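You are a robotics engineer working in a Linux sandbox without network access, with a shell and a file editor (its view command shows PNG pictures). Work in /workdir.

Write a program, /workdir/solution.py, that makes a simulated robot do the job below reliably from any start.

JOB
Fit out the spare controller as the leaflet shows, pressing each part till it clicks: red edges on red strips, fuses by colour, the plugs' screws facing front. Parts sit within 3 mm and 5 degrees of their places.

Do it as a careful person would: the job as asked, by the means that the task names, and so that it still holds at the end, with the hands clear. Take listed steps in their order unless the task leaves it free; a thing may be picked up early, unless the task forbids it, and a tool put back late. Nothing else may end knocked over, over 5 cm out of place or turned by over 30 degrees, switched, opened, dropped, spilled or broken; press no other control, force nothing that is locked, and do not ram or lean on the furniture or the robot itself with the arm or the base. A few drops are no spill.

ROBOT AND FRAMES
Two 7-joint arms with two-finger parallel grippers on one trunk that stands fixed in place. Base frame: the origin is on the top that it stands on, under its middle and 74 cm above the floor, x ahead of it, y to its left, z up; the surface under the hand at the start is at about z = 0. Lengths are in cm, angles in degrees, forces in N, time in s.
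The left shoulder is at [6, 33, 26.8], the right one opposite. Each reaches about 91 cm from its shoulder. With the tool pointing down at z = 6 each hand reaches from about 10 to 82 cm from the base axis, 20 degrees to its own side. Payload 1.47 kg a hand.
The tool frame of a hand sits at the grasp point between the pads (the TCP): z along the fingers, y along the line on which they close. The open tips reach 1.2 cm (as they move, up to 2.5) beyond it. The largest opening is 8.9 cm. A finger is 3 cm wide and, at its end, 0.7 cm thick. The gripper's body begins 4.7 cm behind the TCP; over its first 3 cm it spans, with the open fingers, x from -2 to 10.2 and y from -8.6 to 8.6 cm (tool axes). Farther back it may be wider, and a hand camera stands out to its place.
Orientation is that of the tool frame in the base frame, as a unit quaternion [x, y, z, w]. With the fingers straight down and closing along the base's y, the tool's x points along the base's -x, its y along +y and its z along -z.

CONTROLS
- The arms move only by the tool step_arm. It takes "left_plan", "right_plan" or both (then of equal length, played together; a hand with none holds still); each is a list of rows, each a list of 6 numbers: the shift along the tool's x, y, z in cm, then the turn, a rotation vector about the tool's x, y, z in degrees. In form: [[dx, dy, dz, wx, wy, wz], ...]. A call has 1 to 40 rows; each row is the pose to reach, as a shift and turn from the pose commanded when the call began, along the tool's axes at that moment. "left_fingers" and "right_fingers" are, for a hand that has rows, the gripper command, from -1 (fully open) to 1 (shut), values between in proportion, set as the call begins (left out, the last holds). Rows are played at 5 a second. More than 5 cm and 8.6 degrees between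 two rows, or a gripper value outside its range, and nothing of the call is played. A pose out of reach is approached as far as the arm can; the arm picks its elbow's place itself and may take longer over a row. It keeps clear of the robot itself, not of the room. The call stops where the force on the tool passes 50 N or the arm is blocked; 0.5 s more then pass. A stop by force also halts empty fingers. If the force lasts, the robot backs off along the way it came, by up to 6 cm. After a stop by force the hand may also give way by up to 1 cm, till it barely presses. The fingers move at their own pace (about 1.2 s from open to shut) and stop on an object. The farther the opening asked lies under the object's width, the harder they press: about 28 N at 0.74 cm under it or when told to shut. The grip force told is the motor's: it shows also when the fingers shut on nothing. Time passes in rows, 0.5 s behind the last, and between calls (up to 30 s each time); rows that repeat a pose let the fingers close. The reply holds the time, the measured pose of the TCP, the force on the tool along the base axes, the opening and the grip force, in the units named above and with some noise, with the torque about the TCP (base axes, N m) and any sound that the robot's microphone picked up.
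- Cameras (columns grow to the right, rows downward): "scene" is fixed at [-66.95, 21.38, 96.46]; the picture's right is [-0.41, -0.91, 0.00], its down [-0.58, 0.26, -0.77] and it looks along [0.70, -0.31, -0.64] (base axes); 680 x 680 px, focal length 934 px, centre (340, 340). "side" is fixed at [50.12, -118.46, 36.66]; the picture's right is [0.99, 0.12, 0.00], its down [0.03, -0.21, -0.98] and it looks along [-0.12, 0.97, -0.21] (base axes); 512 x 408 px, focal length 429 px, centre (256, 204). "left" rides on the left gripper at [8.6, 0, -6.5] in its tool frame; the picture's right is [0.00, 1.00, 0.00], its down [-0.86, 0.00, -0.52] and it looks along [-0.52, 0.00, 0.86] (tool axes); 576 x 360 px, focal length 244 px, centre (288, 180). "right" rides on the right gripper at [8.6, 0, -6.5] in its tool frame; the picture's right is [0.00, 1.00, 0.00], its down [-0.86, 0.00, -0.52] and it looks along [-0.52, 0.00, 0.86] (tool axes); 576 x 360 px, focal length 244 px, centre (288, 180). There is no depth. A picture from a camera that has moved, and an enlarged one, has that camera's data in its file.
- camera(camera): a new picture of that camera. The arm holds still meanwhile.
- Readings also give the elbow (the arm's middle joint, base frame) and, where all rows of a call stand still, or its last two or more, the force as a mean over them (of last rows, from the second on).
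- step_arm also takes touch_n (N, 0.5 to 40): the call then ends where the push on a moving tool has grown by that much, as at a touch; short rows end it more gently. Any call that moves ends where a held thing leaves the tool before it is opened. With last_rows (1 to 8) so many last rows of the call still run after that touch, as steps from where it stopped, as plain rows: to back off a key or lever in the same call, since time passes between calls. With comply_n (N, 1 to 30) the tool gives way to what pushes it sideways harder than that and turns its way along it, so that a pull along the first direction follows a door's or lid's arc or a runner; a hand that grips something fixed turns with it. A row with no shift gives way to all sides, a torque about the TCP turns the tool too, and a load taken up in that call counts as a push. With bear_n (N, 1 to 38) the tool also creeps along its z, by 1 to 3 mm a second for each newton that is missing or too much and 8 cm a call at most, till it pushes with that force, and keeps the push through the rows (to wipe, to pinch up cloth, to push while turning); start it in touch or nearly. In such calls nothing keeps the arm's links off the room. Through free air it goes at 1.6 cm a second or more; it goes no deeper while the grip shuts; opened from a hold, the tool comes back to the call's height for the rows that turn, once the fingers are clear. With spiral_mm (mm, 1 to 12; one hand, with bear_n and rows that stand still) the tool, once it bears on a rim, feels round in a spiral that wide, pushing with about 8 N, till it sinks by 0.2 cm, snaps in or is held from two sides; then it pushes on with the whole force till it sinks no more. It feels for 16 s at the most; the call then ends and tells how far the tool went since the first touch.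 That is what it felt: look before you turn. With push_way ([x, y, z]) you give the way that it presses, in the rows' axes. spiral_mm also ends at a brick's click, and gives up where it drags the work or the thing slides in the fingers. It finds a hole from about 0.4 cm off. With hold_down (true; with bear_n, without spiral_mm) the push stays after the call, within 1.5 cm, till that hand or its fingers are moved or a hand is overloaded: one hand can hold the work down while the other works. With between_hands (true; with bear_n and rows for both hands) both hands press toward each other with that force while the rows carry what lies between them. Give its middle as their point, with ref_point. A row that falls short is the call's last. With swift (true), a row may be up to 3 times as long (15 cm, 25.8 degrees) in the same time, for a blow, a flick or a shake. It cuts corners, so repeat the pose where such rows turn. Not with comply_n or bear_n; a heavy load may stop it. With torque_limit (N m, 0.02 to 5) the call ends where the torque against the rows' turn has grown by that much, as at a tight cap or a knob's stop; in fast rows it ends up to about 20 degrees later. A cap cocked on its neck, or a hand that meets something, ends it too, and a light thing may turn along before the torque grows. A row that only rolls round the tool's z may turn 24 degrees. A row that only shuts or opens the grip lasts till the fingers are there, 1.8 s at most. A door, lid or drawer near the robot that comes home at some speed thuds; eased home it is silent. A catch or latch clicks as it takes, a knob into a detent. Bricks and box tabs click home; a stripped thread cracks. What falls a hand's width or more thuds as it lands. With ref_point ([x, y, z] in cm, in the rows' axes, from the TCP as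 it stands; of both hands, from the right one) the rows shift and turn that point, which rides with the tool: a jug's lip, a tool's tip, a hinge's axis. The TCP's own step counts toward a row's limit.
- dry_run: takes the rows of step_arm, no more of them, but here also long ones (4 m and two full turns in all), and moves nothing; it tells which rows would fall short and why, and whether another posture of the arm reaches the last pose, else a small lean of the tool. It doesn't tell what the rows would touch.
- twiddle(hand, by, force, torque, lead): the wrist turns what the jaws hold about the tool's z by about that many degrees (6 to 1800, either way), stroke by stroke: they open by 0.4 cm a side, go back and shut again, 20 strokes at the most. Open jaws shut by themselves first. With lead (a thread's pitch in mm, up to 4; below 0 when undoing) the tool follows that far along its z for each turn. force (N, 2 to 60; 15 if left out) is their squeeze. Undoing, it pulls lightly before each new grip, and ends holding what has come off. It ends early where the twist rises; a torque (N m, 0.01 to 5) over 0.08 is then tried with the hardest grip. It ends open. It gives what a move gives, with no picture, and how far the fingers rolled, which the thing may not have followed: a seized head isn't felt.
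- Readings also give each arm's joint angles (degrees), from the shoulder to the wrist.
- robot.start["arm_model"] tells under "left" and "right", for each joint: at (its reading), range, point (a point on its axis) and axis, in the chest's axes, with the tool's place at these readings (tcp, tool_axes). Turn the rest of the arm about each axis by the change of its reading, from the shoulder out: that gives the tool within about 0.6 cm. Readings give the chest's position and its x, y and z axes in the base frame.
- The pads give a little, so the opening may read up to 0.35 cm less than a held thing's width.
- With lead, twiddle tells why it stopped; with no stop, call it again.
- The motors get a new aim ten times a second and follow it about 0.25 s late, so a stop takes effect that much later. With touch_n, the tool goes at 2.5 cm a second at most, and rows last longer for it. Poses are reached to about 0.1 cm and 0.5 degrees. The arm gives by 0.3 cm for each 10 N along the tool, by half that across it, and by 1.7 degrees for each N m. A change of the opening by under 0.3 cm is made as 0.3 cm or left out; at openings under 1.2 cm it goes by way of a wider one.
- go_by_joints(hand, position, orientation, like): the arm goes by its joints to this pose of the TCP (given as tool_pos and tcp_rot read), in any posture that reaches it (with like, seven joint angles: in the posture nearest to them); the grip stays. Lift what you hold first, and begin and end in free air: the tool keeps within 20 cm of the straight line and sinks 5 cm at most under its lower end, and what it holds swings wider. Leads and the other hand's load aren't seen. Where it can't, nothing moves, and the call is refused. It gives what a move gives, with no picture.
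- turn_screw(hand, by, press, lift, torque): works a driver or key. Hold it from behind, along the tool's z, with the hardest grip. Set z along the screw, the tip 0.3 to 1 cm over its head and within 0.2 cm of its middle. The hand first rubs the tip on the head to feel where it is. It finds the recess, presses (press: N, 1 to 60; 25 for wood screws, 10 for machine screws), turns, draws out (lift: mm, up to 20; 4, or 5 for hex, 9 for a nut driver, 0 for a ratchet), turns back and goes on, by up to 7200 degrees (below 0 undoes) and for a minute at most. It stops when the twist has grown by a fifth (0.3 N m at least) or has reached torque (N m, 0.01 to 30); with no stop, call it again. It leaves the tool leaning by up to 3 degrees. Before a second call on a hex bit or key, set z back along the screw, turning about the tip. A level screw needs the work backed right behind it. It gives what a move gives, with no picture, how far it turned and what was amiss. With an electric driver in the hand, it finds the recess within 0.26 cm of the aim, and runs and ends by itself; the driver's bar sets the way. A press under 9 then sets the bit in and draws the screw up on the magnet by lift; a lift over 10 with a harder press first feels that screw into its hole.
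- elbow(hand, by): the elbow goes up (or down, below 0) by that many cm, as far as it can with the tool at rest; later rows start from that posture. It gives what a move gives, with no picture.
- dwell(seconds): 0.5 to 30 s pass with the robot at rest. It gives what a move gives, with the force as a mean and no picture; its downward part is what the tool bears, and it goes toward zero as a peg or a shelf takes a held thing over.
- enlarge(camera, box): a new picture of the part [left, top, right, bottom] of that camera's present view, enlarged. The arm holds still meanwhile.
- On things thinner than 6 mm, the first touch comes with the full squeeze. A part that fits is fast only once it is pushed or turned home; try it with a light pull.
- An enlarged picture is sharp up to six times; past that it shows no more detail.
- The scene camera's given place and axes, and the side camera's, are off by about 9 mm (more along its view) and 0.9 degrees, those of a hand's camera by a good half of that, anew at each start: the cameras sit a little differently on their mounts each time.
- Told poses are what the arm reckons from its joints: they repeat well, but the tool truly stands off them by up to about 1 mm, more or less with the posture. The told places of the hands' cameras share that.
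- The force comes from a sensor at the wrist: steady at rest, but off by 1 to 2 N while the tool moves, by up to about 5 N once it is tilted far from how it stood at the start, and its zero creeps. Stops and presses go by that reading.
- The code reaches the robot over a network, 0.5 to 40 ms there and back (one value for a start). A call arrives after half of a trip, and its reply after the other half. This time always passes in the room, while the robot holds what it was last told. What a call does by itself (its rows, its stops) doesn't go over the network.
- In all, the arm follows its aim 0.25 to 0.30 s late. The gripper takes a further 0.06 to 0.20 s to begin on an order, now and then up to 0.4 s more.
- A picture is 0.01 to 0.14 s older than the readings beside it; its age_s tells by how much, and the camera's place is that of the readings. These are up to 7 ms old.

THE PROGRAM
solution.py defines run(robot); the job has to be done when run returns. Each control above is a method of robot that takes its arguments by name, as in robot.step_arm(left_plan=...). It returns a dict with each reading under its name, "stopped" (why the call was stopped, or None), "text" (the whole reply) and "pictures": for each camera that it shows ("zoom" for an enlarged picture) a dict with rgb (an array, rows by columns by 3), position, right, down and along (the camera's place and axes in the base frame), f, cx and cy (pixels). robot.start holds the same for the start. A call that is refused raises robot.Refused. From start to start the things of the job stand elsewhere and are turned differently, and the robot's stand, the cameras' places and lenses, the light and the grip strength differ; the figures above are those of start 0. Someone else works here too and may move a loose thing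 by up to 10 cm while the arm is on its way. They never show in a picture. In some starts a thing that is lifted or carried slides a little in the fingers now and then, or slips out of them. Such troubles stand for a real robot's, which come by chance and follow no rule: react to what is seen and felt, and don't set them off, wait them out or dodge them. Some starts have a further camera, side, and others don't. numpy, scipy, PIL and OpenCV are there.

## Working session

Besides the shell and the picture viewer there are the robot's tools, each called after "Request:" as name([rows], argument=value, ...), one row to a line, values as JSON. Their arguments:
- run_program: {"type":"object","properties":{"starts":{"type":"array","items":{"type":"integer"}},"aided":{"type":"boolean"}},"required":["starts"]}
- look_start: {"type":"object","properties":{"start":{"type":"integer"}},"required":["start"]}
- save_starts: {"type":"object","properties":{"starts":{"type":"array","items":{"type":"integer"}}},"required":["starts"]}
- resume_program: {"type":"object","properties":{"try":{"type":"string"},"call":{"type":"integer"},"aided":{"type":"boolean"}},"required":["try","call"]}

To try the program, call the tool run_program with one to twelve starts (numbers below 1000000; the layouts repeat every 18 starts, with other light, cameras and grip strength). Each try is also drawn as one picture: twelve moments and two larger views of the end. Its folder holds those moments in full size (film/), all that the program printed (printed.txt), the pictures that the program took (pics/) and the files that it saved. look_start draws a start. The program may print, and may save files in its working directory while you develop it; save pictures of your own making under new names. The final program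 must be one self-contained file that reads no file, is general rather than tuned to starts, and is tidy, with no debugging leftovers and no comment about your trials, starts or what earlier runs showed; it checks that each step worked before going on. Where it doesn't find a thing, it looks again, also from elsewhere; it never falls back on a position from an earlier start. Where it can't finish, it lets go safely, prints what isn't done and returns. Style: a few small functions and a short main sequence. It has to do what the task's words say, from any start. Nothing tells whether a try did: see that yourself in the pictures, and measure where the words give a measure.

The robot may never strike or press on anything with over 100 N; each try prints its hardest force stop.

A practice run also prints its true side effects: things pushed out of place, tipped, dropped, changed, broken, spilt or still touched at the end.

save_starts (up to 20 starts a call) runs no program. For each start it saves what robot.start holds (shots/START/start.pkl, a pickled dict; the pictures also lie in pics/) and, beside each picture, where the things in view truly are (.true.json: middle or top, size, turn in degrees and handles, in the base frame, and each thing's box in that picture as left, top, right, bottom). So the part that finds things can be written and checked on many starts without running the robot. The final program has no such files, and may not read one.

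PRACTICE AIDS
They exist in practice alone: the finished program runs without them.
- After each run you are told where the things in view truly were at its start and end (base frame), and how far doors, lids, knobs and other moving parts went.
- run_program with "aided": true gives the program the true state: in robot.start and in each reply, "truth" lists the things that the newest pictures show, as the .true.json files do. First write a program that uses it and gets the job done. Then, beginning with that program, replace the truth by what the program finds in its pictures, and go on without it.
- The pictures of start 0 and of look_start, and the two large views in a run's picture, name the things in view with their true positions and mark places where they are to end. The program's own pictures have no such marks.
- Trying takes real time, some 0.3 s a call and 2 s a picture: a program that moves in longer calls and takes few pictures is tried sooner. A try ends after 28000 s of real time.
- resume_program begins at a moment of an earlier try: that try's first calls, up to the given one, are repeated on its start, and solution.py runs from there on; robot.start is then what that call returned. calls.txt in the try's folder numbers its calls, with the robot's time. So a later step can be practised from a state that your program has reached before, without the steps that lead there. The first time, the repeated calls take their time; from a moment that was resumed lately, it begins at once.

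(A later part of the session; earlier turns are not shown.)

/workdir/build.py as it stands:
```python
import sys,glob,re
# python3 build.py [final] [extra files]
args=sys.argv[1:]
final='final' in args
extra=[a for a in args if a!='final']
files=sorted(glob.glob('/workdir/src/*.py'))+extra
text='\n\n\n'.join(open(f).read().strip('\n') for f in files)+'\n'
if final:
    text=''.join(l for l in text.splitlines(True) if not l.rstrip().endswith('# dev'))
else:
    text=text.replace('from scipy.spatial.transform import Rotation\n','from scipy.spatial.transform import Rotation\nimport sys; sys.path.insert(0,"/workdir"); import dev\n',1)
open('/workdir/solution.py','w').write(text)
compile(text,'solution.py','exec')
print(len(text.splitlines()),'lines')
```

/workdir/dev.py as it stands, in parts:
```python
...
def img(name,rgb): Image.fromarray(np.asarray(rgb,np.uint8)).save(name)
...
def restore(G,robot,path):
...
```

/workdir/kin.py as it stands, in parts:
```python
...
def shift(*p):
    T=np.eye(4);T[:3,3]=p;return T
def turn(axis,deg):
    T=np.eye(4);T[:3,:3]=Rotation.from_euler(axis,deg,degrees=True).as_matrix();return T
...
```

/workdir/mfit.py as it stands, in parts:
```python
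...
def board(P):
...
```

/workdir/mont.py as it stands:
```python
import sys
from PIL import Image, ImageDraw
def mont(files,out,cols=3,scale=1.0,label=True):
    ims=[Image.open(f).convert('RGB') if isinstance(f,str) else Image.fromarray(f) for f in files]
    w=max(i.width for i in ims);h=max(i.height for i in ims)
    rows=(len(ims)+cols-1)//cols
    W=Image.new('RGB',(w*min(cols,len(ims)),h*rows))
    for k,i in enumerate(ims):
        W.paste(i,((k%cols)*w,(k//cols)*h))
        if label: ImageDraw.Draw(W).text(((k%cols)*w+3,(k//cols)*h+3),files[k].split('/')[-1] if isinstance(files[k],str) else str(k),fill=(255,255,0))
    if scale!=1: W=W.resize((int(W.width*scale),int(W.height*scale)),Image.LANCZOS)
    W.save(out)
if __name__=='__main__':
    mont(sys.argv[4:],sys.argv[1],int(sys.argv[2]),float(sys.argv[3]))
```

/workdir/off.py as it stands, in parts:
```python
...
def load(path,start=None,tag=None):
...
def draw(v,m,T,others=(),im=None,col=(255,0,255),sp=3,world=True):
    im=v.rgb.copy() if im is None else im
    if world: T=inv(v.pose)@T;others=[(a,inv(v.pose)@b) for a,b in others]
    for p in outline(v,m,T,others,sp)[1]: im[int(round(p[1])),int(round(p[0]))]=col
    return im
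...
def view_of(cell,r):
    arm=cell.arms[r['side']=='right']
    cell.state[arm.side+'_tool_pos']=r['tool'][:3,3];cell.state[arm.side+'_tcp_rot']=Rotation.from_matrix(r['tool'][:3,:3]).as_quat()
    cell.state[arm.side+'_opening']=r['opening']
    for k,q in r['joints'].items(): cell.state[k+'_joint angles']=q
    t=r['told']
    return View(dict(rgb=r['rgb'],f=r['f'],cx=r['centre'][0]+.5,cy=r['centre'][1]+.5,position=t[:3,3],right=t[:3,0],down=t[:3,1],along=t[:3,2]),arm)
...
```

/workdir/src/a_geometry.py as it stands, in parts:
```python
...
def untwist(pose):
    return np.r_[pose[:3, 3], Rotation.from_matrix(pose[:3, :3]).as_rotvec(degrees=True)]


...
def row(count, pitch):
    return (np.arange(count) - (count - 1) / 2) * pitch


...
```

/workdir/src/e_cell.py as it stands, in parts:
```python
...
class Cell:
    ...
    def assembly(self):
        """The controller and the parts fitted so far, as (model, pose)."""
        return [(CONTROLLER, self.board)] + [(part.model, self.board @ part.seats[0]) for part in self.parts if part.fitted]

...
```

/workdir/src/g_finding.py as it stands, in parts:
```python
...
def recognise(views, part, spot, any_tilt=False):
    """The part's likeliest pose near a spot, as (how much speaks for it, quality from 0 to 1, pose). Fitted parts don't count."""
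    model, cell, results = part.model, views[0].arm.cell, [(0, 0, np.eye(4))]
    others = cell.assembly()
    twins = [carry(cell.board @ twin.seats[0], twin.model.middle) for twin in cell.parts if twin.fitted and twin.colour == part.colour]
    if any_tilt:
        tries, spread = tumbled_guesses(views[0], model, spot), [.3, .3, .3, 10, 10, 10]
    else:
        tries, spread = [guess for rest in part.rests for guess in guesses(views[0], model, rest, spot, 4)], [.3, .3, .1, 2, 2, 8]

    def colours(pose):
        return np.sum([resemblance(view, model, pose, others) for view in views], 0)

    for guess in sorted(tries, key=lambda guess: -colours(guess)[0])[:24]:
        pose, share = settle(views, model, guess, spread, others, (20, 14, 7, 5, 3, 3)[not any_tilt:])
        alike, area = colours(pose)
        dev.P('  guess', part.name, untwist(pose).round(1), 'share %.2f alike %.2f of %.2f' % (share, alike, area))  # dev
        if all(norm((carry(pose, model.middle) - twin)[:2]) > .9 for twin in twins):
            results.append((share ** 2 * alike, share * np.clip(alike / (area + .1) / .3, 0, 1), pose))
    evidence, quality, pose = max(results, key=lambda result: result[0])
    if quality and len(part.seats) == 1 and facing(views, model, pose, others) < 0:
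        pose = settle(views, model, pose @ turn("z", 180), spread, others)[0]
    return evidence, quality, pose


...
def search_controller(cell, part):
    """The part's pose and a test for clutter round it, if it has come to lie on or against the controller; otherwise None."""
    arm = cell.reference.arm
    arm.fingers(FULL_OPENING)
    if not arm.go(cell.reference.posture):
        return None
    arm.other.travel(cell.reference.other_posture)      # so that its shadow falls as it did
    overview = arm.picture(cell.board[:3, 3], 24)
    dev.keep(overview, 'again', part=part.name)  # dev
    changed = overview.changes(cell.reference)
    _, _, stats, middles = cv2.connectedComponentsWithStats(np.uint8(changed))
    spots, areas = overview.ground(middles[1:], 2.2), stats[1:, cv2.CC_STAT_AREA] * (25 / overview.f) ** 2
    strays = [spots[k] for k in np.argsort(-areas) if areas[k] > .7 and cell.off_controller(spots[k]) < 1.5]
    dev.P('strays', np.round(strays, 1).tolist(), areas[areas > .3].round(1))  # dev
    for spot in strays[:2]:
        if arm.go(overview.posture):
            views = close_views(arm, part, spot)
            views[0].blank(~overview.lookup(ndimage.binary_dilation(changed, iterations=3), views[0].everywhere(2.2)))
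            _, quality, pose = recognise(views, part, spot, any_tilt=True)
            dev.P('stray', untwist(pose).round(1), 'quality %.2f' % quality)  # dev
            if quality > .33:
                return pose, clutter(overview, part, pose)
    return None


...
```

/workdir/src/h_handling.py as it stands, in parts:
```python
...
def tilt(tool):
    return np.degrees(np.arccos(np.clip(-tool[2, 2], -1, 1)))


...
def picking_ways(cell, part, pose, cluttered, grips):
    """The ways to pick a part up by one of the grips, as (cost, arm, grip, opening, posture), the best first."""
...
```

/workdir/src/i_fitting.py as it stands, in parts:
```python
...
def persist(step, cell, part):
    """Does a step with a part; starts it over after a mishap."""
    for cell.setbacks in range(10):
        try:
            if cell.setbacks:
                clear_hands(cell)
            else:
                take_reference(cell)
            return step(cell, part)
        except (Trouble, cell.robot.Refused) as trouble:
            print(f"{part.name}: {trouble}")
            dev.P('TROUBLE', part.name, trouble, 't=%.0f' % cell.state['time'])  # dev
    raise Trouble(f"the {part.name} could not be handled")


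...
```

```bash
cd /workdir; cat src/h_handling.py; cat off.py dev.py
```

```text
# ---------------------------------------------------------------- picking, passing and fitting

STILL = [[0] * 6]
RETREAT = 4.5       # how far a hand draws back once it has passed a part on


def tilt(tool):
    return np.degrees(np.arccos(np.clip(-tool[2, 2], -1, 1)))


def backed(tool, height):
    """The tool drawn back along its fingers till it is that much higher."""
    return tool @ shift(0, 0, height / tool[2, 2])


def measure(arm, part, pose, spread, views, at_controller):
    """A part's pose, within `spread` along and about the tool's axes: as the first picture shows it, or against the controller."""
    cell, model, pivot = arm.cell, part.model, arm.pose
    pivot[:3, 3] = carry(pose, model.middle)
    hands = [(finger_model(arm.opening), arm.pose) for arm in cell.arms]

    def about(values):
        return pivot @ twist(values) @ inv(pivot)

    def sights(values):
        slide, *errors = values.reshape(-1, 6)
        listed = []
        for view, error in zip(views, errors):
            eye = inv(view.pose) @ about(error)
            part, fingers = (model, eye @ about(slide) @ pose), [(m, eye @ about(slide * [0, 1, 0, 0, 0, 0]) @ p) for m, p in hands]
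            board, *fitted = [(m, eye @ p) for m, p in cell.assembly()]
            listed.append((view, *part, fingers + [board, *fitted] * at_controller))
            listed += [(view, *board, [part, *fingers, *fitted])] * at_controller
        return listed

    looseness = [[.12] * 3 + [.15] * 3 if at_controller or k else [.01] * 6 for k in range(len(views))]
    values, shares = fit(sights, np.r_[spread, np.ravel(looseness)], (30, 18, 10, 5, 3, 3))
    dev.P('track', values.reshape(-1, 6).round(2).tolist(), shares)  # dev
    dev.overlay(sights(values), outline, 'track')  # dev
    return about(values[:6]) @ pose if shares[0] > .3 else None


def track(arm, views, at_controller=False):
    """Brings up to date where the held part sits in the fingers."""
    pose = measure(arm, arm.part, arm.pose @ arm.held, [.3, .15, .15, 1.5, 4, 1.5], views, at_controller)
    if pose is None:
        raise Trouble(f"the {arm.part.name} isn't where it should be in the fingers")
    arm.held = inv(arm.pose) @ pose
    if len(arm.part.seats) == 1:
        margin = facing(views, arm.part.model, pose, [(finger_model(hand.opening), hand.pose) for hand in arm.cell.arms] + arm.cell.assembly())
        dev.P('facing', arm.part.name, len(views), at_controller, '%.3f' % margin)  # dev
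        if margin < -.15 and at_controller:
            arm.held = arm.held @ turn("z", 180)
            raise Trouble(f"the {arm.part.name} faces the wrong way")


def fitting_ways(arm, part, held):
    """The ways for a hand to stand over the part's seat, as (cost, the tool's pose once the part is in, posture)."""
    goals = [arm.cell.board @ seat @ inv(held) for seat in part.seats]
    ways = arm.options([shift(0, 0, 5.2) @ goal for goal in goals], margin=.8, other=False, opening=3)
    return [(cost, goals[k], q) for cost, k, q in ways[:6] if arm.can_advance(q, goals[k], 4)]


def hands_gap(giver, giver_width, taker, taker_width):
    """The room between the fingers of two hands in these poses; 0 if the grippers' bodies come close."""
    one, two = [(PALM, finger_model(round(width + 1.2, 1), .6)) for width in (giver_width, taker_width)]
    gaps = [[a.distance(carry(inv(giver) @ taker, b.skin(1.5 if b is PALM else .4))).min() for a in one] for b in two]
    return gaps[1][1] * (min(gaps[0] + gaps[1][:1]) > .8)


def taking_grips(giver, part, held, width, gap=.35):
    """The grips by which the other hand can take a part over and fit it, as (cost, grip)."""
    grips = [grip for grip in part.top if hands_gap(inv(held), width, grip.tool @ shift(0, 0, -.25), grip.width) > gap]
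    ways = [(grip, fitting_ways(giver.other, part, inv(grip.tool))) for grip in grips]
    return sorted(((grip.cost + way[0][0], grip) for grip, way in ways if way), key=lambda pair: pair[0])


def finger_room(cell, tool, width, cluttered):
    """How much wider than the part the fingers have room to be on the bench; 0 if too little."""
    for spare in (1.4, 1, .6):
        points = carry(tool, np.vstack([finger_model(round(width + spare, 1), spare / 2 - .2).skin(.35), PALM.skin(1.5)]))
        low = points[points[:, 2] < 7]
        touches = (all(shape.distance(carry(inv(pose), low + [0, 0, .16])).min() < .12 for shape in (model.hull, model)) for model, pose in cell.assembly())
        if low[:, 2].min() > -.3 and not cluttered(low) and not any(touches):
            return spare
    return 0


def pinch(model, tips):
    """The middle and width of what fingers close on, with their tips at a pose in the model's frame, and a cost; or None.

    It costs to cover little of the part, to bear on pins, and to close on a width that a small error would change.
    """
    def between_pads(shape, at_sides, at_tips):
        x, y, z = carry(inv(tips), shape.skin(.15)).T
        return y[(abs(x) < 1.55 + at_sides) & (z < at_tips)]

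    surely, maybe = between_pads(model.body, -.25, -.25), between_pads(model, .12, .12)
    if not len(surely) or not 1 < np.ptp(maybe) < min(FULL_OPENING - 2, np.ptp(between_pads(model, -.25, -.1)) + .5):
        return None
    cost = 3 * (1 - len(surely) / len(model.body.skin(.15))) + 3 * (np.ptp(maybe) - np.ptp(surely) > .2)
    return (maybe.max() + maybe.min()) / 2, np.ptp(maybe), cost


def loose_grips(cell, part, pose):
    """Grips that only serve to shift a part, the best first: across any fairly level axis, askew, leaning, off its middle or high up."""
    middle, corners, floor, grips = carry(pose, part.model.middle), carry(pose, part.model.corners), cell.floor(.15), []
    usual = [abs(grip.tool[:3, 1]).argmax() for grip in part.top + part.low]
    slopes = np.degrees(np.arcsin(np.clip(pose[2, :3], -1, 1)))
    for axis, skew, cant, lean in itertools.product(np.flatnonzero(abs(slopes) < 37), row(5, 18), row(3, 15), row(9, 13)):
        level = shift(*middle[:2], 0) @ turn("z", heading(pose[:3, axis]) + 90 + skew)
        slant = turn("x", cant - slopes[axis]) @ turn("y", lean) @ DOWN
        span = round(min(np.ptp(corners @ (level @ slant)[:3, 1]), FULL_OPENING - 2) + .6, 1)
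        fingers = finger_model(span, .1).skin(.35) - [0, 0, tip_length(span)]
        for aside in row(11, .36):
            tips = level @ shift(aside, 0, 0) @ slant
            points = carry(tips, fingers[fingers[:, 2] > -3])
            lowest = (floor(points) - points[:, 2]).max()
            for lift in {max(lowest, height - points[:, 2].min()) for height in (middle[2] - .8, corners[:, 2].max() - .9)}:
                pads = inv(pose) @ shift(0, 0, lift) @ tips
                centre, width, cost = pinch(part.model, pads) or (0, 0, 0)
                cost += tilt(tips) / 25 + abs(cant) / 10 + abs(skew) / 15 + abs(aside) / 3 + (axis not in usual)
                grips += [Grip(pads @ shift(0, centre, -tip_length(width)) @ turn("z", flip), width, cost) for flip in (0, 180) if width]
    return sorted(grips, key=lambda grip: grip.cost + cell.random.random() * cell.setbacks)


def picking_ways(cell, part, pose, cluttered, grips):
    """The ways to pick a part up by one of the grips, as (cost, arm, grip, opening, posture), the best first."""
    spares = [finger_room(cell, pose @ grip.tool, grip.width, cluttered) for grip in grips]
    roomy = [(grip, grip.width + spare, grip.cost + 2 * (1.4 - spare)) for grip, spare in zip(grips, spares) if spare]
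    if not roomy:
        return []
    (grips, openings, costs), ways = zip(*roomy), []
    for arm in cell.arms:
        postures = {}
        for cost, k, q in arm.options([backed(pose @ grip.tool, LIFT) for grip in grips], costs, .8, False, min(openings)):
            if k not in postures and len(postures) < 8 and arm.can_advance(q, pose @ grips[k].tool, openings[k]):
                postures[k] = cost, q
        for k, (cost, q) in postures.items():
            grip, held = grips[k], inv(grips[k].tool)
            onward = fitting_ways(arm, part, held) if grip in part.top else taking_grips(arm, part, held, grip.width) if grip in part.low else [[0]]
            ways += [(cost + way[0], arm, grip, openings[k], q) for way in onward[:1]]
    return sorted(ways, key=lambda way: way[0])


def grasp(arm, part, pose, grip):
    """From above the grip, checks that the part is still there, goes down, shuts the fingers on it and lifts it."""
    arm.move(backed(pose @ grip.tool, 4.5))
    view = arm.picture(carry(pose, part.model.middle), 1.5 + 1.5 * norm(part.model.size))
    dev.keep(view, 'hover', part=part.name, pose=pose)  # dev
    others = [(finger_model(arm.opening), arm.pose), *arm.cell.assembly()]
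    seen, share = settle([view], part.model, pose, [.2, .2, .03, 1, 1, 3], others, (20, 10, 5, 3, 3))
    dev.P('hover', arm.side, untwist(inv(pose) @ seen).round(2), 'share %.2f' % share, 'tilt %.0f' % tilt(arm.pose))  # dev
    if share < .33:
        raise Trouble(f"the {part.name} is no longer where it was")
    corners = carry(seen @ grip.tool, finger_model(grip.width).corners)
    lowest = (corners[:, 2] - np.minimum(arm.cell.floor()(corners), PCB_TOP)).min()
    tool = shift(0, 0, max(0, -lowest)) @ seen @ grip.tool
    loose = grip not in part.top + part.low
    arm.line_up(backed(tool, 2.5))
    if lowest < .12:
        arm.move(backed(tool, -.35), pace=.25, touch_n=2)
        dev.P('table at', carry(arm.pose, finger_model(arm.opening).corners)[:, 2].min())  # dev
        arm.move(shift(0, 0, .02 if loose else .07) @ arm.target)
    else:
        arm.move(tool, pace=.5, touch_n=4)
    if norm((tool - arm.pose)[:3, 3]) > .4:
        raise Trouble(f"the fingers met something beside the {part.name}")
    leeway = (.35 if arm.cell.off_controller(tool[:3, 3]) < 2 else .75) * grip.width if loose else .3
    arm.fingers(grip.width - leeway - .5)
    dev.P('grasp', arm.opening, grip.width, arm.read('finger_force'), arm.read('wrist_force'))  # dev
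    if abs(arm.opening - grip.width + .1) > leeway:
        arm.fingers(grip.width + .7)
        raise Trouble(f"the fingers missed the {part.name}")
    arm.fingers(0)
    held = inv(arm.pose) @ seen
    if loose and not arm.move(backed(arm.target, 1), pace=.4, touch_n=8):
        arm.fingers(grip.width + .7)
        raise Trouble(f"the {part.name} is caught")
    arm.part, arm.held = part, held
    arm.cell.forget(carry(seen, part.model.middle))
    arm.move(backed(tool, LIFT), pace=1.5)


def free_places(cell, radius):
    """Places on the bench, handy for both arms, that lay bare that far round."""
    room, places = cell.room[::3, ::3].ravel(), BENCH[::3, ::3].reshape(-1, 3)
    for sighting in cell.sightings:
        room = np.minimum(room, norm(places - sighting.place, axis=1) - 1)
    room = np.minimum(room, np.min([model.distance(carry(inv(pose), places + [0, 0, 10])) - 5 for model, pose in cell.tall], 0))
    awkward = sum(abs(norm(places - hand.base, axis=1) - 42) ** 2 / 200 for hand in cell.arms) + np.maximum(0, radius + 3 - room)
    return [places[k] for k in np.argsort(awkward) if room[k] > radius][:12]


def put_down(arm, former=None):
    """Sets the held part down on a free place: lying as in its former pose, or else as suits the hand."""
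    cell, part = arm.cell, arm.part
    rests = part.rests if former is None else [part.model.lying(former)]
    tool = min((rest @ inv(arm.held) for rest in rests), key=tilt)
    radius = norm(part.model.size[:2]) / 2 + 2.5
    for place in free_places(cell, radius):
        goals = [shift(*place) @ turn("z", angle) @ tool for angle in range(0, 360, 30)]
        ways = arm.options([shift(0, 0, LIFT) @ goal for goal in goals], other=False)
        goal = next((goals[k] for _, k, q in ways[:6] if arm.can_advance(q, goals[k], arm.opening + 1.5) and arm.go(q)), None)
        if goal is None:
            continue
        view = arm.picture()
        disc = place + np.array([p for p in itertools.product(row(9, radius / 4), row(9, radius / 4), [0]) if norm(p) <= radius])
        hand = [(m, inv(view.pose) @ p) for m, p in ((finger_model(arm.opening), arm.pose), (part.model.hull, arm.pose @ arm.held))]
        shown = cast(hand, view.rays(view.project(disc)))[0] > 100
        dev.P('put down', place, (view.lookup(~view.bench, disc) & shown).sum(), shown.sum())  # dev
        if (view.lookup(~view.bench, disc) & shown).sum() > 4:
            continue
        arm.move(shift(0, 0, 2) @ goal)
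        arm.move(shift(0, 0, -.7) @ goal, pace=.3, touch_n=2.5)
        arm.part = None
        arm.fingers(min(arm.opening + 1.5, FULL_OPENING))
        arm.move(backed(arm.target, LIFT), pace=1.5)
        cell.expect(part, place)
        return
    raise Trouble(f"there is no place to put the {part.name} down")


def take(part, pose, ways):
    """Picks the part up in the first of the ways that a hand can get to. Returns that arm and its grip, or None."""
    dev.P('ways', ['%.1f %s %s %.1f' % (c, a.side[0], 'top' if g in part.top else 'low' if g in part.low else 'loose', o - g.width) for c, a, g, o, q in ways][:4])  # dev
    for _, arm, grip, opening, posture in ways[:8]:
        arm.fingers(opening)
        if arm.go(posture):
            grasp(arm, part, pose, grip)
            return arm, grip
    return None, None


def relocate(cell, part, pose, cluttered):
    """Moves a part to a free place. False if no hand can get at it."""
    grips = loose_grips(cell, part, pose)
    batches = (picking_ways(cell, part, pose, cluttered, grips[first:first + 200]) for first in range(0, len(grips), 200))
    for ways in itertools.islice(filter(None, batches), 2):
        arm, _ = take(part, pose, ways)
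        if arm:
            put_down(arm, pose)
            return True
    return False


def make_room(cell, part, pose):
    """Moves away a loose part that lies close beside this one. False if there is none that can be moved."""
    middle = carry(pose, part.model.middle)
    kinds = {(other.colour, other.area): other for other in cell.parts if not other.fitted and other is not part}
    for other in kinds.values():
        reach = 4 + other.model.size[0] / 2
        spots = [place for colour, place, _ in cell.sightings if colour == other.colour and 1 < norm((place - middle)[:2]) < reach]
        found = inspect(cell, other, spots[-1]) if spots else None
        if found and norm(carry(found[0], other.model.middle) - middle) > 1 and relocate(cell, other, *found):
            cell.expect(part, middle)
            return True
    return False


def pick(cell, part):
    """Picks the part up so that it can be fitted; if it lies badly for that, moves it to a better place first."""
    for _ in range(4):
        pose, cluttered = locate(cell, part)
        grips = [grip for grip in part.top + part.low if tilt(pose @ grip.tool) < 33]
        arm, grip = take(part, pose, picking_ways(cell, part, pose, cluttered, grips))
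        if arm:
            return arm if grip in part.top else hand_over(arm)
        if not relocate(cell, part, pose, cluttered) and not make_room(cell, part, pose):
            break
    raise Trouble(f"no hand can get at the {part.name}")


def meetings(giver, grip):
    """Postures in which the hands can pass the held part, as (cost, giver's posture, taker's posture), the best first."""
    cell, taker, rng = giver.cell, giver.other, np.random.default_rng(0)
    poses = np.tile(np.eye(4), (6000, 1, 1))
    poses[:, :3, :3] = Rotation.from_quat(rng.normal(size=(6000, 4))).as_matrix()
    poses[:, :3, 3] = rng.uniform((18, -22, 10), (42, 22, 16), (6000, 3))
    costs = np.maximum(0, 16 - norm(poses[:, :2, 3] - cell.board[:2, 3], axis=1)) / 8 + poses[:, 2, 3] / 10
    tools = poses @ inv(giver.held), poses @ grip.tool @ shift(0, 0, -3.5)
    for arm, tool in zip((giver, taker), tools):
        easy = tool[:, :3, 3] - arm.base - [0, 0, 45]
        costs += 3 * (1 - (tool[:, :3, 2] * easy).sum(1) / norm(easy, axis=1))
    found = []
    for chosen in np.argsort(costs)[:160].reshape(4, -1):
        ways = [(cost + max(0, q[3] - 152) / 15, k, q) for cost, k, q in giver.options(tools[0][chosen], costs[chosen], 2, other=False)]
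        for cost, k, q in sorted(ways, key=lambda way: way[0]):
            if len(found) < 4 and all(chosen[k] != way[3] for way in found) and giver.can_advance(q, tools[0][chosen[k]] @ shift(0, 0, -RETREAT), 4):
                found += [(cost + extra, q, p, chosen[k]) for extra, _, p in taker.options([tools[1][chosen[k]]], other=q, opening=grip.width + 1.2)[:1]
                          if taker.can_advance(p, poses[chosen[k]] @ grip.tool, 4)]
        if found:
            break
    return sorted(found, key=lambda way: way[0])


def hand_over(giver):
    """Passes the held part to the other hand, which takes it by its top; returns that arm."""
    taker, part, width = giver.other, giver.part, giver.opening
    for _, grip in taking_grips(giver, part, giver.held, width) or taking_grips(giver, part, giver.held, width, .2):
        taker.fingers(grip.width + 1.2)
        if any(giver.go(q) and taker.travel(p) for _, q, p, _ in meetings(giver, grip)):
            break
    else:
        raise Trouble(f"the hands find no way to pass the {part.name}")
    middle = carry(giver.pose @ giver.held, part.model.middle)
    track(giver, [arm.picture(middle, 2.5 + norm(part.model.size)) for arm in (taker, giver)])
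    shallower = [grip.tool @ shift(0, 0, -back) for back in (0, .1, .2, .3, .4)]
    tool = next((tool for tool in shallower if hands_gap(inv(giver.held), width, tool, grip.width) > .18), None)
    if tool is None:
        raise Trouble(f"too little of the {part.name} stands out of the fingers")
    pose = giver.pose @ giver.held
    taker.move(pose @ tool @ shift(0, 0, -1.6))
    taker.move(pose @ tool, pace=.4, touch_n=3)
    if norm((pose @ tool - taker.pose)[:3, 3]) > .25:
        raise Trouble("the hands met")
    held = inv(taker.pose) @ pose
    taker.fingers(0)
    dev.P('take', taker.opening, grip.width, taker.read('wrist_force'), giver.read('wrist_force'), untwist(inv(grip.tool) @ tool))  # dev
    if abs(taker.opening - grip.width + .1) > .3:
        raise Trouble(f"the other hand missed the {part.name}")
    taker.part, taker.held, giver.part = part, held, None
    giver.fingers(width + 1.2)
    giver.move(giver.target @ shift(0, 0, -RETREAT), pace=1.5)
    return taker
# offline helpers: load the built pieces and saved views
import glob,pickle,sys,types,numpy as np,cv2
sys.path.insert(0,'/workdir')
import dev
from mont import mont
exec('\n\n'.join(open(f).read() for f in sorted(glob.glob('/workdir/src/*.py'))),globals())
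def load(path,start=None,tag=None):
    d=pickle.load(open(path if path.endswith('pkl') else path+'/views.pkl','rb'))
    s=int(path.split('start')[-1].split('/')[0])%18
    st=pickle.load(open(f'/workdir/shots/{s}/start.pkl','rb'))
    cell=Cell(types.SimpleNamespace(start=st))
    out=[]
    for r in d['views']:
        if tag and r['tag']!=tag: continue
        arm=cell.arms[r['side']=='right'];arm.mount=r['mount']
        cell.state[arm.side+'_tool_pos']=r['tool'][:3,3];cell.state[arm.side+'_tcp_rot']=Rotation.from_matrix(r['tool'][:3,:3]).as_quat()
        cell.state[arm.side+'_opening']=r['opening']
        for k,q in r['joints'].items(): cell.state[k+'_joint angles']=q
        t=r['told']
        v=View(dict(rgb=r['rgb'],f=r['f'],cx=r['centre'][0]+.5,cy=r['centre'][1]+.5,position=t[:3,3],right=t[:3,0],down=t[:3,1],along=t[:3,2]),arm)
        v.rec=r;out.append(v)
    return cell,out,d
def draw(v,m,T,others=(),im=None,col=(255,0,255),sp=3,world=True):
    im=v.rgb.copy() if im is None else im
    if world: T=inv(v.pose)@T;others=[(a,inv(v.pose)@b) for a,b in others]
    for p in outline(v,m,T,others,sp)[1]: im[int(round(p[1])),int(round(p[0]))]=col
    return im
def world(path='010_start0'):
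    d=pickle.load(open(f'/workdir/runs/{path}/setup.pkl','rb'))
    st=dict(d['start']);cell=Cell(types.SimpleNamespace(start=st))
    cell.board=d['board'];cell.tall+=[(Model(m),p) for m,p in d['walls'][1:]]
    return cell
def back(path):
    cell=dev.restore(globals(),types.SimpleNamespace(start={}),path)
    recs=pickle.load(open('/workdir/runs/'+path.split('/')[0]+'/views.pkl','rb'))['views']
    return cell,recs
def view_of(cell,r):
    arm=cell.arms[r['side']=='right']
    cell.state[arm.side+'_tool_pos']=r['tool'][:3,3];cell.state[arm.side+'_tcp_rot']=Rotation.from_matrix(r['tool'][:3,:3]).as_quat()
    cell.state[arm.side+'_opening']=r['opening']
    for k,q in r['joints'].items(): cell.state[k+'_joint angles']=q
    t=r['told']
    return View(dict(rgb=r['rgb'],f=r['f'],cx=r['centre'][0]+.5,cy=r['centre'][1]+.5,position=t[:3,3],right=t[:3,0],down=t[:3,1],along=t[:3,2]),arm)
dev.P=print
import pickle,numpy as np,time,os
from PIL import Image
np.set_printoptions(precision=3,suppress=True,linewidth=200)
_f=None
TW=100
views=[]
def P(*a):
    global _f
    if _f is None: _f=open('dbg.txt','a')
    print(*a,file=_f,flush=True)
def keep(v,tag,**k):
    views.append(dict(tag=tag,rgb=v.rgb,f=v.f,centre=v.centre,told=v.told,tool=v.tool,side=v.arm.side,mount=v.arm.mount.copy(),opening=v.arm.opening,
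                      joints={a.side:a.joints for a in v.arm.cell.arms},truth=v.arm.cell.state.get('truth'),fitted=[p.fitted for p in v.arm.cell.parts],**k))
    return v
def save(name='views.pkl',**k): pickle.dump(dict(views=views,**k),open(name,'wb'))
def img(name,rgb): Image.fromarray(np.asarray(rgb,np.uint8)).save(name)
ncalls=0
last=[]
def trace(name,a,r):
    global ncalls;ncalls+=1
    extra=[l for l in r['text'].splitlines() if not l.startswith(('left','right','chest','time','truth','picture','Picture','stops so far')) and 'changed by as much' not in l] if name in('step_arm','go_by_joints') else []
    if extra: P('   ~',name,'#%d t=%.1f'%(ncalls,r['time']),[e[:TW] for e in extra])
    if 'passed its limit' in r['text'] or 'blocked' in r['text']:
        P('   BUMP',{k:np.round(v,1).tolist() if not isinstance(v,str) else v for k,v in a.items() if 'plan' not in k},[(k,r[k]) for k in r if 'joint' in k or 'tool_pos' in k or 'wrist_force' in k])
_n=0
def overlay(sights,outline,tag):
    global _n
    ims={}
    for v,m,T,o in sights:
        im=ims.setdefault(id(v),v.rgb.copy())
        for q in outline(v,m,T,o,4)[1]: im[int(round(q[1])),int(round(q[0]))]=(255,0,255)
    _n+=1
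    for k,im in enumerate(ims.values()): img('o%03d_%s_%d.png'%(_n,tag,k),im)
    P('   [o%03d]'%_n)

def checkpoint(cell,part,tag=''):
    if not tag: P('=====',part.name,'t=%.1f'%cell.state['time'],'cpu %.0f'%time.process_time())
    rel=cell.tall[1][0]
    if not os.path.exists('field.npy'): np.save('field.npy',rel.field.astype(np.float16))
    st={k:v for k,v in cell.start.items() if k not in('pictures','truth')}
    st['pictures']={k:dict(f=v['f'],shape=v['rgb'].shape) for k,v in cell.start['pictures'].items() if k in('left','right')}
    pickle.dump(dict(start=st,board=cell.board,arms=[(a.mount,a.balance,a.target,a.held,cell.parts.index(a.part) if a.part else None) for a in cell.arms],fitted=[p.fitted for p in cell.parts],
        room=cell.room,refs=[dict(rgb=v.rgb,f=v.f,centre=v.centre,told=v.told,side=v.arm.side,posture=v.posture) for v in [cell.reference] if v]*bool(tag),sightings=[tuple(s) for s in cell.sightings],time=cell.state['time'],ncalls=ncalls),open('ck%02d%s.pkl'%(cell.parts.index(part),tag),'wb'))
def restore(G,robot,path):
    d=pickle.load(open('/workdir/runs/'+path+'.pkl','rb'));run='/workdir/runs/'+path.split('/')[0]
    st=dict(d['start']);pics={k:dict(f=v['f'],rgb=np.zeros(v['shape'])) for k,v in st['pictures'].items()}
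    st.update(robot.start);st['pictures']=pics;robot.start=st
    cell=G['Cell'](robot);cell.board=d['board']
    global ncalls;ncalls=d['ncalls']
    rel=object.__new__(G['Relief']);rel.field=np.load(run+'/field.npy').astype(float);cell.tall.append((rel,cell.board))
    for p,f in zip(cell.parts,d['fitted']): p.fitted=f
    for a,(m,b,t,h,k) in zip(cell.arms,d['arms']): a.mount,a.balance,a.target,a.held,a.part=m,b,t,h,None if k is None else cell.parts[k]
    cell.sightings=[G['Sighting'](*s) for s in d['sightings']]
    def mk(r):
        t=r['told'];return G['View'](dict(rgb=r['rgb'],f=r['f'],cx=r['centre'][0]+.5,cy=r['centre'][1]+.5,position=t[:3,3],right=t[:3,0],down=t[:3,1],along=t[:3,2]),cell.arms[r['side']=='right'])
    if 'room' in d:
        cell.room=d['room']
        for r in d['refs']:
            v=mk(r);v.posture=r['posture'];cell.reference=v
    else:
        V=[mk(r) for r in pickle.load(open(run+'/views.pkl','rb'))['views'] if r['tag']=='survey'][:30]
        cell.room=G['ndimage'].distance_transform_edt(G['bare'](V,G['BENCH']))
    return cell
_el={}
def near(cell,name):
    if name not in('step_arm','go_by_joints') or cell.board is None: return
    for a in cell.arms:
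        tool,c,r=a.chain.balls(a.joints);c=c[0];t=tool[0,:3,3];w=c[-1]
        if a.side in _el:
            c0,t0=_el[a.side];de=np.linalg.norm(c[2:4]-c0[2:4],axis=1).max();dt=np.linalg.norm(t-t0)
            if de>.3:
                g=np.min([m.distance((c-p[:3,3])@p[:3,:3])-r for m,p in cell.tall],0);g[[0,1,4]]=99
                if name=='step_arm' and de>dt+2: P('   ELBOW',a.side,'#%d'%ncalls,'elbow %.1f tool %.1f gap %.1f'%(de,dt,g[2:4].min()),a.joints)
                if g[:11].min()<3: P('   NEAR',a.side,name,'#%d'%ncalls,g.argmin(),'%.1f'%g.min(),a.joints)
        _el[a.side]=c,t
```

```bash
cd /workdir; ls -la /tmp/p75.pkl; grep -n -e '^TROUBLE' -e '^stray' -e '^hover' -e '^ways' -e FITTED runs/063_start75/dbg.txt | sed -n '/3-pole/,$p' | head -80; cat o.sh; python3 - <<'E'
import pickle
d=pickle.load(open('/tmp/p75.pkl','rb'))
print(type(d),len(d))
for i,r in enumerate(d): print(i,r['tag'],r.get('part'),r.get('spot'),r.get('second'),r['side'])
E
```

```text
-rw-r--r-- 1 agent agent 11213740 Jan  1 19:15 /tmp/p75.pkl
1178:TROUBLE 3-pole plug the 3-pole plug slipped out of the fingers t=1314
1184:strays [] []
1337:ways ['2.8 r low 1.4', '3.4 r low 1.4']
1341:hover right [-0.   -0.    0.01  0.19 -0.12 -0.03] share 0.70 tilt 1
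1378:TROUBLE 3-pole plug the 3-pole plug slipped out of the fingers t=1437
1387:strays [[35.9, -16.5, 2.2]] [2.9]
1414:stray [ 36.9 -17.8   2.7  29.8 -88.7 -95.3] quality 0.36
1415:ways ['2.7 r low 1.4', '2.8 l low 1.4', '3.7 r low 1.4', '4.9 l low 1.4']
1419:hover right [ 0.12 -0.02 -0.04 -0.37 -0.97 -0.19] share 0.25 tilt 16
1420:TROUBLE 3-pole plug the 3-pole plug is no longer where it was t=1487
1427:strays [[35.9, -16.5, 2.2]] [3.]
1454:stray [ 36.5 -16.2   3.1 108.9 -46.5 -28. ] quality 0.32
1635:TROUBLE 3-pole plug the 3-pole plug is nowhere to be found t=1665
1643:strays [[35.9, -16.4, 2.2]] [2.8]
1670:stray [  36.7  -17.4    2.    27.   -77.4 -100.2] quality 0.38
1671:ways []
1672:ways ['2.8 r loose 1.4', '3.0 l loose 1.4', '3.1 r loose 1.4', '3.1 r loose 1.4']
1676:hover right [ 0.08 -0.07  0.13  0.24  0.49  0.18] share 0.40 tilt 4
1688:TROUBLE 3-pole plug the 3-pole plug is caught t=1722
1695:strays [[35.9, -16.5, 2.2]] [3.]
1722:stray [ 36.3 -16.6   3.6 157.1 -50.7 -34.3] quality 0.29
1905:TROUBLE 3-pole plug the 3-pole plug is nowhere to be found t=1906
1913:strays [[35.9, -16.5, 2.2]] [2.9]
1940:stray [ 36.7 -17.2   1.4  24.9 -79.8 -97.8] quality 0.38
1941:ways []
1942:ways ['4.1 r loose 1.4', '4.2 r loose 1.4', '4.2 r loose 1.4', '4.3 r loose 1.4']
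1946:hover right [ 0.18 -0.05 -0.01  0.12  0.18 -0.11] share 0.12 tilt 14
1947:TROUBLE 3-pole plug the 3-pole plug is no longer where it was t=1962
1954:strays [[35.8, -16.4, 2.2]] [3.4]
1981:stray [ 35.3 -15.8   1.8  82.9  34.5  37.1] quality 0.31
2159:TROUBLE 3-pole plug the 3-pole plug is nowhere to be found t=2143
2167:strays [[35.9, -16.5, 2.2]] [2.9]
2194:stray [  36.9  -17.6    2.6   44.9  -86.1 -111.9] quality 0.41
2195:ways ['3.8 l low 1.4', '4.0 r low 1.4', '5.4 l low 1.4', '6.4 r low 1.4']
2201:hover left [ 0.02  0.02 -0.11 -0.02 -0.79 -0.44] share 0.33 tilt 14
2230:TROUBLE 3-pole plug the 3-pole plug isn't where it should be in the fingers t=2226
2242:strays [] []
2471:ways ['4.8 l low 1.4', '5.2 l low 1.4', '5.2 r low 1.4', '5.2 r low 1.4']
2477:hover left [ 0.    0.02 -0.04  0.21 -0.13 -0.24] share 0.76 tilt 1
2544:FITTED 3-pole plug True t=2436
2654:ways ['2.1 r low 1.4', '3.7 r low 1.4']
2658:hover right [-0.02 -0.01 -0.06  0.23 -0.09  0.15] share 0.86 tilt 1
2723:FITTED 4-pole plug True t=2586
2758:ways ['2.5 l low 1.4', '3.8 r low 1.4']
2764:hover left [ 0.04 -0.02  0.08 -0.15 -0.01  0.07] share 0.66 tilt 1
2853:FITTED 6-pole plug True t=2737
2971:ways ['0.9 r top 1.4', '2.1 r top 1.4']
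2975:hover right [-0.02  0.    0.   -0.12  0.    0.03] share 0.79 tilt 1
2987:TROUBLE fan bridge the fan bridge slipped out of the fingers t=2892
2993:strays [] []
3026:ways ['1.0 r top 1.4', '1.8 r top 1.4']
3030:hover right [-0.01  0.    0.   -0.02  0.05 -0.01] share 0.76 tilt 0
3074:FITTED fan bridge True t=2979
3092:ways ['0.7 r top 1.4', '1.4 r top 1.4', '1.9 r top 1.4', '2.3 r top 1.4']
3096:hover right [ 0.04  0.05 -0.02 -0.4   0.04  0.15] share 0.72 tilt 1
3161:FITTED fan True t=3076
#!/bin/bash
cd /workdir; export OMP_NUM_THREADS=1 OPENBLAS_NUM_THREADS=1; PYTHONPATH=$PYTHONPATH:/workdir python3 "$@"
<class 'list'> 18
0 part 3-pole plug [ 35.88366279 -16.48134937   2.2       ] 0 right
1 part 3-pole plug [ 35.88366279 -16.48134937   2.2       ] 1 right
2 hover 3-pole plug None None right
3 part 3-pole plug [ 35.88937892 -16.48805733   2.2       ] 0 right
4 part 3-pole plug [ 35.88937892 -16.48805733   2.2       ] 1 right
5 part 3-pole plug [ 35.90287602 -16.44809574   2.2       ] 0 right
6 part 3-pole plug [ 35.90287602 -16.44809574   2.2       ] 1 right
7 hover 3-pole plug None None right
8 part 3-pole plug [ 35.93559592 -16.50172762   2.2       ] 0 right
9 part 3-pole plug [ 35.93559592 -16.50172762   2.2       ] 1 right
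10 part 3-pole plug [ 35.91581404 -16.47813928   2.2       ] 0 right
11 part 3-pole plug [ 35.91581404 -16.47813928   2.2       ] 1 right
12 hover 3-pole plug None None right
13 part 3-pole plug [ 35.81020687 -16.42760964   2.2       ] 0 right
14 part 3-pole plug [ 35.81020687 -16.42760964   2.2       ] 1 right
15 part 3-pole plug [ 35.93001781 -16.46794013   2.2       ] 0 right
16 part 3-pole plug [ 35.93001781 -16.46794013   2.2       ] 1 right
17 hover 3-pole plug None None left
```

```bash
cd /workdir; python3 - <<'E'
import sys;sys.path.insert(0,'/workdir'); from ed import *
sub('g_finding.py','''    for guess in sorted(tries, key=lambda guess: -colours(guess)[0])[:24]:
''','''    tries = sorted(tries, key=lambda guess: -colours(guess)[0])[:24]
    if any_tilt and norm(((cell.board @ part.seats[0])[:3, 3] - spot)[:2]) < 2:      # it may have dropped into its own socket
        tries += [cell.board @ shift(0, 0, proud * part.depth) @ part.seats[0] @ turn("x", lean) for proud in (.4, .7, 1) for lean in row(3, 10)]
    for guess in tries:
''')
E
cat > t10.py <<'E'
from off import *
cell=dev.restore(globals(),types.SimpleNamespace(start={}),'063_start75/ck09')
R=pickle.load(open('/tmp/p75.pkl','rb'))
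part=cell.parts[9]
print(part.name,[p.fitted for p in cell.parts],untwist(cell.board@part.seats[0]))
ims=[]
for i in (0,3,5):
    V=[view_of(cell,R[i]),view_of(cell,R[i+1])]
    dev.P=lambda *a:None
    ev,q,pose=recognise(V,part,R[i]['spot'],True)
    print(ev,q,untwist(inv(cell.board@part.seats[0])@pose))
    ims+=[draw(v,part.model,pose,cell.assembly()) for v in V]
for k,im in enumerate(ims): dev.img('/tmp/q%d.png'%k,im)
E
./o.sh t10.py; python3 mont.py /tmp/m.png 2 1 /tmp/q[0-5].png
```

```text
3-pole plug [True, True, True, True, True, True, True, True, True, False, False, False, False, False] [ 36.047 -16.854   1.326  -0.11    0.042 -45.05 ]
1.718019755683958 0.6489557027816772 [ 0.073 -0.069  0.305 -0.429 -0.327 -0.728]
1.650359004812261 0.6295514106750488 [ 0.01  -0.048  0.274 -0.107  0.106 -0.745]
1.4972382262652846 0.6256008744239807 [ 0.053 -0.046  0.405 -0.373  0.196 -0.394]
```

View /tmp/m.png

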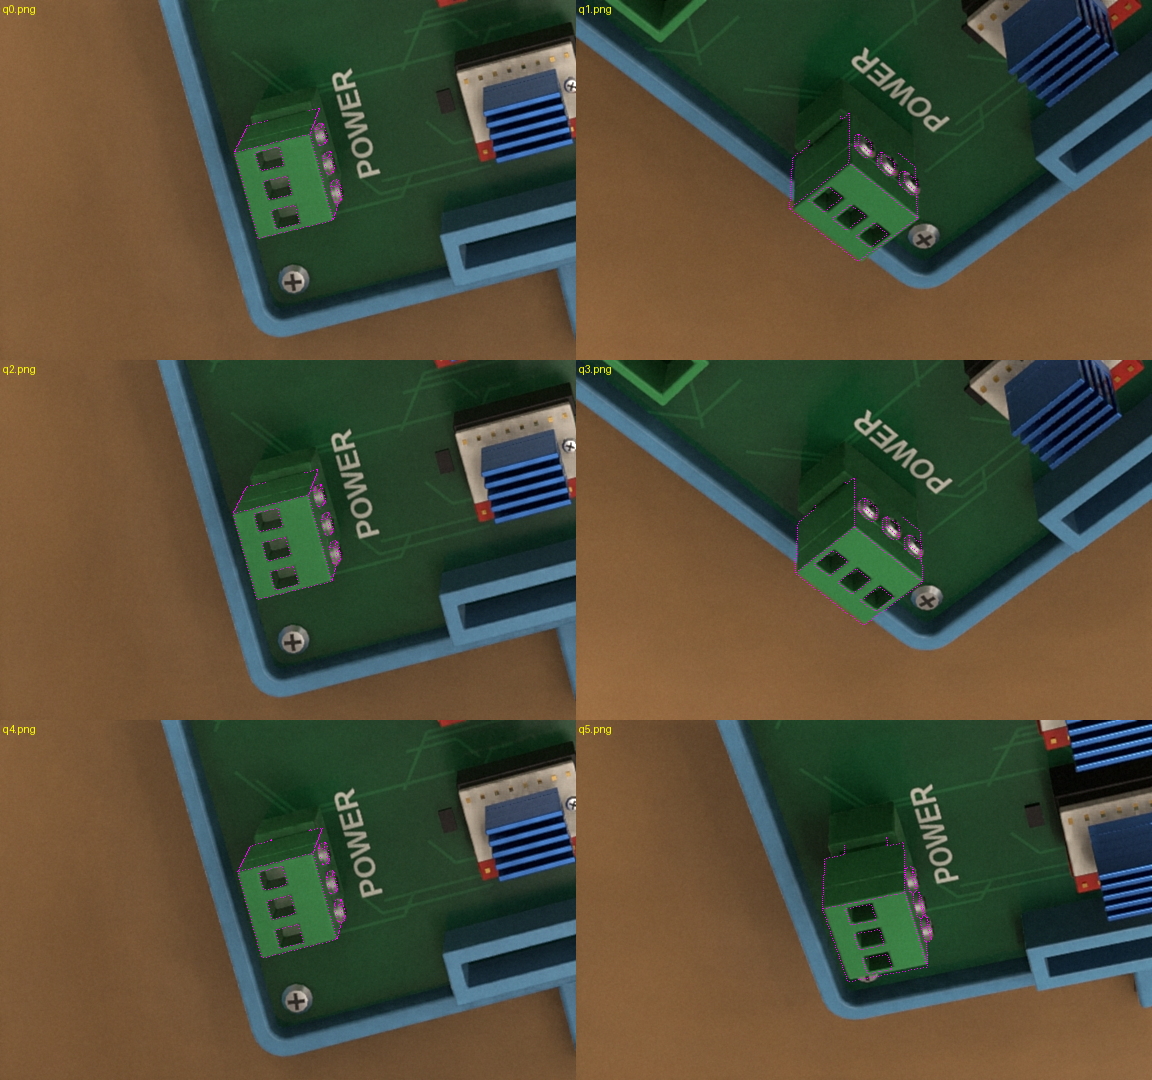

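```bash
cd /workdir; grep -n "own socket" -A2 src/g_finding.py; cat >> t10.py <<'E'
dev.P=print
grips=[g for g in part.top+part.low if tilt(pose@g.tool)<33]
ways=picking_ways(cell,part,pose,lambda p:False,grips)
print([(round(w[0],1),w[1].side,w[2] in part.top,w[3]) for w in ways])
E
./o.sh t10.py; sed -n '1676,1690p' runs/063_start75/dbg.txt | cut -c1-250
```

```text
37:    if any_tilt and norm(((cell.board @ part.seats[0])[:3, 3] - spot)[:2]) < 2:      # it may have dropped into its own socket
38-        tries += [cell.board @ shift(0, 0, proud * part.depth) @ part.seats[0] @ turn("x", lean) for proud in (.4, .7, 1) for lean in row(3, 10)]
39-    for guess in tries:
3-pole plug [True, True, True, True, True, True, True, True, True, False, False, False, False, False] [ 36.047 -16.854   1.326  -0.11    0.042 -45.05 ]
1.718019755683958 0.6489557027816772 [ 0.073 -0.069  0.305 -0.429 -0.327 -0.728]
1.650359004812261 0.6295514106750488 [ 0.01  -0.048  0.274 -0.107  0.106 -0.745]
1.4972382262652846 0.6256008744239807 [ 0.053 -0.046  0.405 -0.373  0.196 -0.394]
[(np.float64(1.0), 'left', True, 2.924), (np.float64(1.2), 'right', True, 2.924), (np.float64(2.0), 'left', True, 2.924), (np.float64(2.2), 'right', True, 2.7), (np.float64(2.2), 'right', True, 2.924), (np.float64(2.4), 'right', True, 2.924), (np.float64(2.6), 'left', True, 2.924), (np.float64(3.3), 'right', True, 2.924), (np.float64(3.4), 'left', True, 2.7), (np.float64(3.6), 'left', True, 2.924), (np.float64(4.4), 'left', True, 2.7), (np.float64(4.4), 'right', True, 2.7)]
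hover right [ 0.08 -0.07  0.13  0.24  0.49  0.18] share 0.40 tilt 4
   ~ step_arm #915 t=1711.8 ['hardest press of base, trunk or arm so far: 60 N']
   ~ step_arm #916 t=1712.8 ['hardest press of base, trunk or arm so far: 60 N']
   ~ step_arm #917 t=1713.8 ['hardest press of base, trunk or arm so far: 60 N']
   ~ step_arm #918 t=1714.7 ['hardest press of base, trunk or arm so far: 60 N']
   ~ step_arm #919 t=1715.7 ['hardest press of base, trunk or arm so far: 60 N']
   ~ step_arm #920 t=1717.7 ['hardest press of base, trunk or arm so far: 60 N']
   ~ step_arm #921 t=1719.0 ['hardest press of base, trunk or arm so far: 60 N']
grasp 1.52 1.8853620713507748 19.8 [-0.6 -1.8  0.4]
   ~ step_arm #922 t=1719.8 ['hardest press of base, trunk or arm so far: 60 N']
   ~ step_arm #923 t=1720.8 ['hardest press of base, trunk or arm so far: 60 N']
   ~ step_arm #924 t=1722.2 ['hardest press of base, trunk or arm so far: 60 N']
TROUBLE 3-pole plug the 3-pole plug is caught t=1722
   ~ step_arm #925 t=1723.4 ['hardest press of base, trunk or arm so far: 60 N']
   ~ step_arm #926 t=1725.1 ['hardest press of base, trunk or arm so far: 60 N']
```

```bash
cd /workdir; python3 - <<'E'
import sys;sys.path.insert(0,'/workdir'); from ed import *
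sub('g_finding.py','if quality > .33:','if quality > .35 - .01 * cell.setbacks:')
sub('i_fitting.py','for cell.setbacks in range(10):','for cell.setbacks in range(15):')
E
cp -r src /tmp/src_064; python3 build.py final; python3 -m pyflakes solution.py 2>&1 | head; grep -n -i -e dev -e 'finally' solution.py | head; python3 build.py
```

```text
1710 lines
python3.13: No module named pyflakes
1752 lines
```

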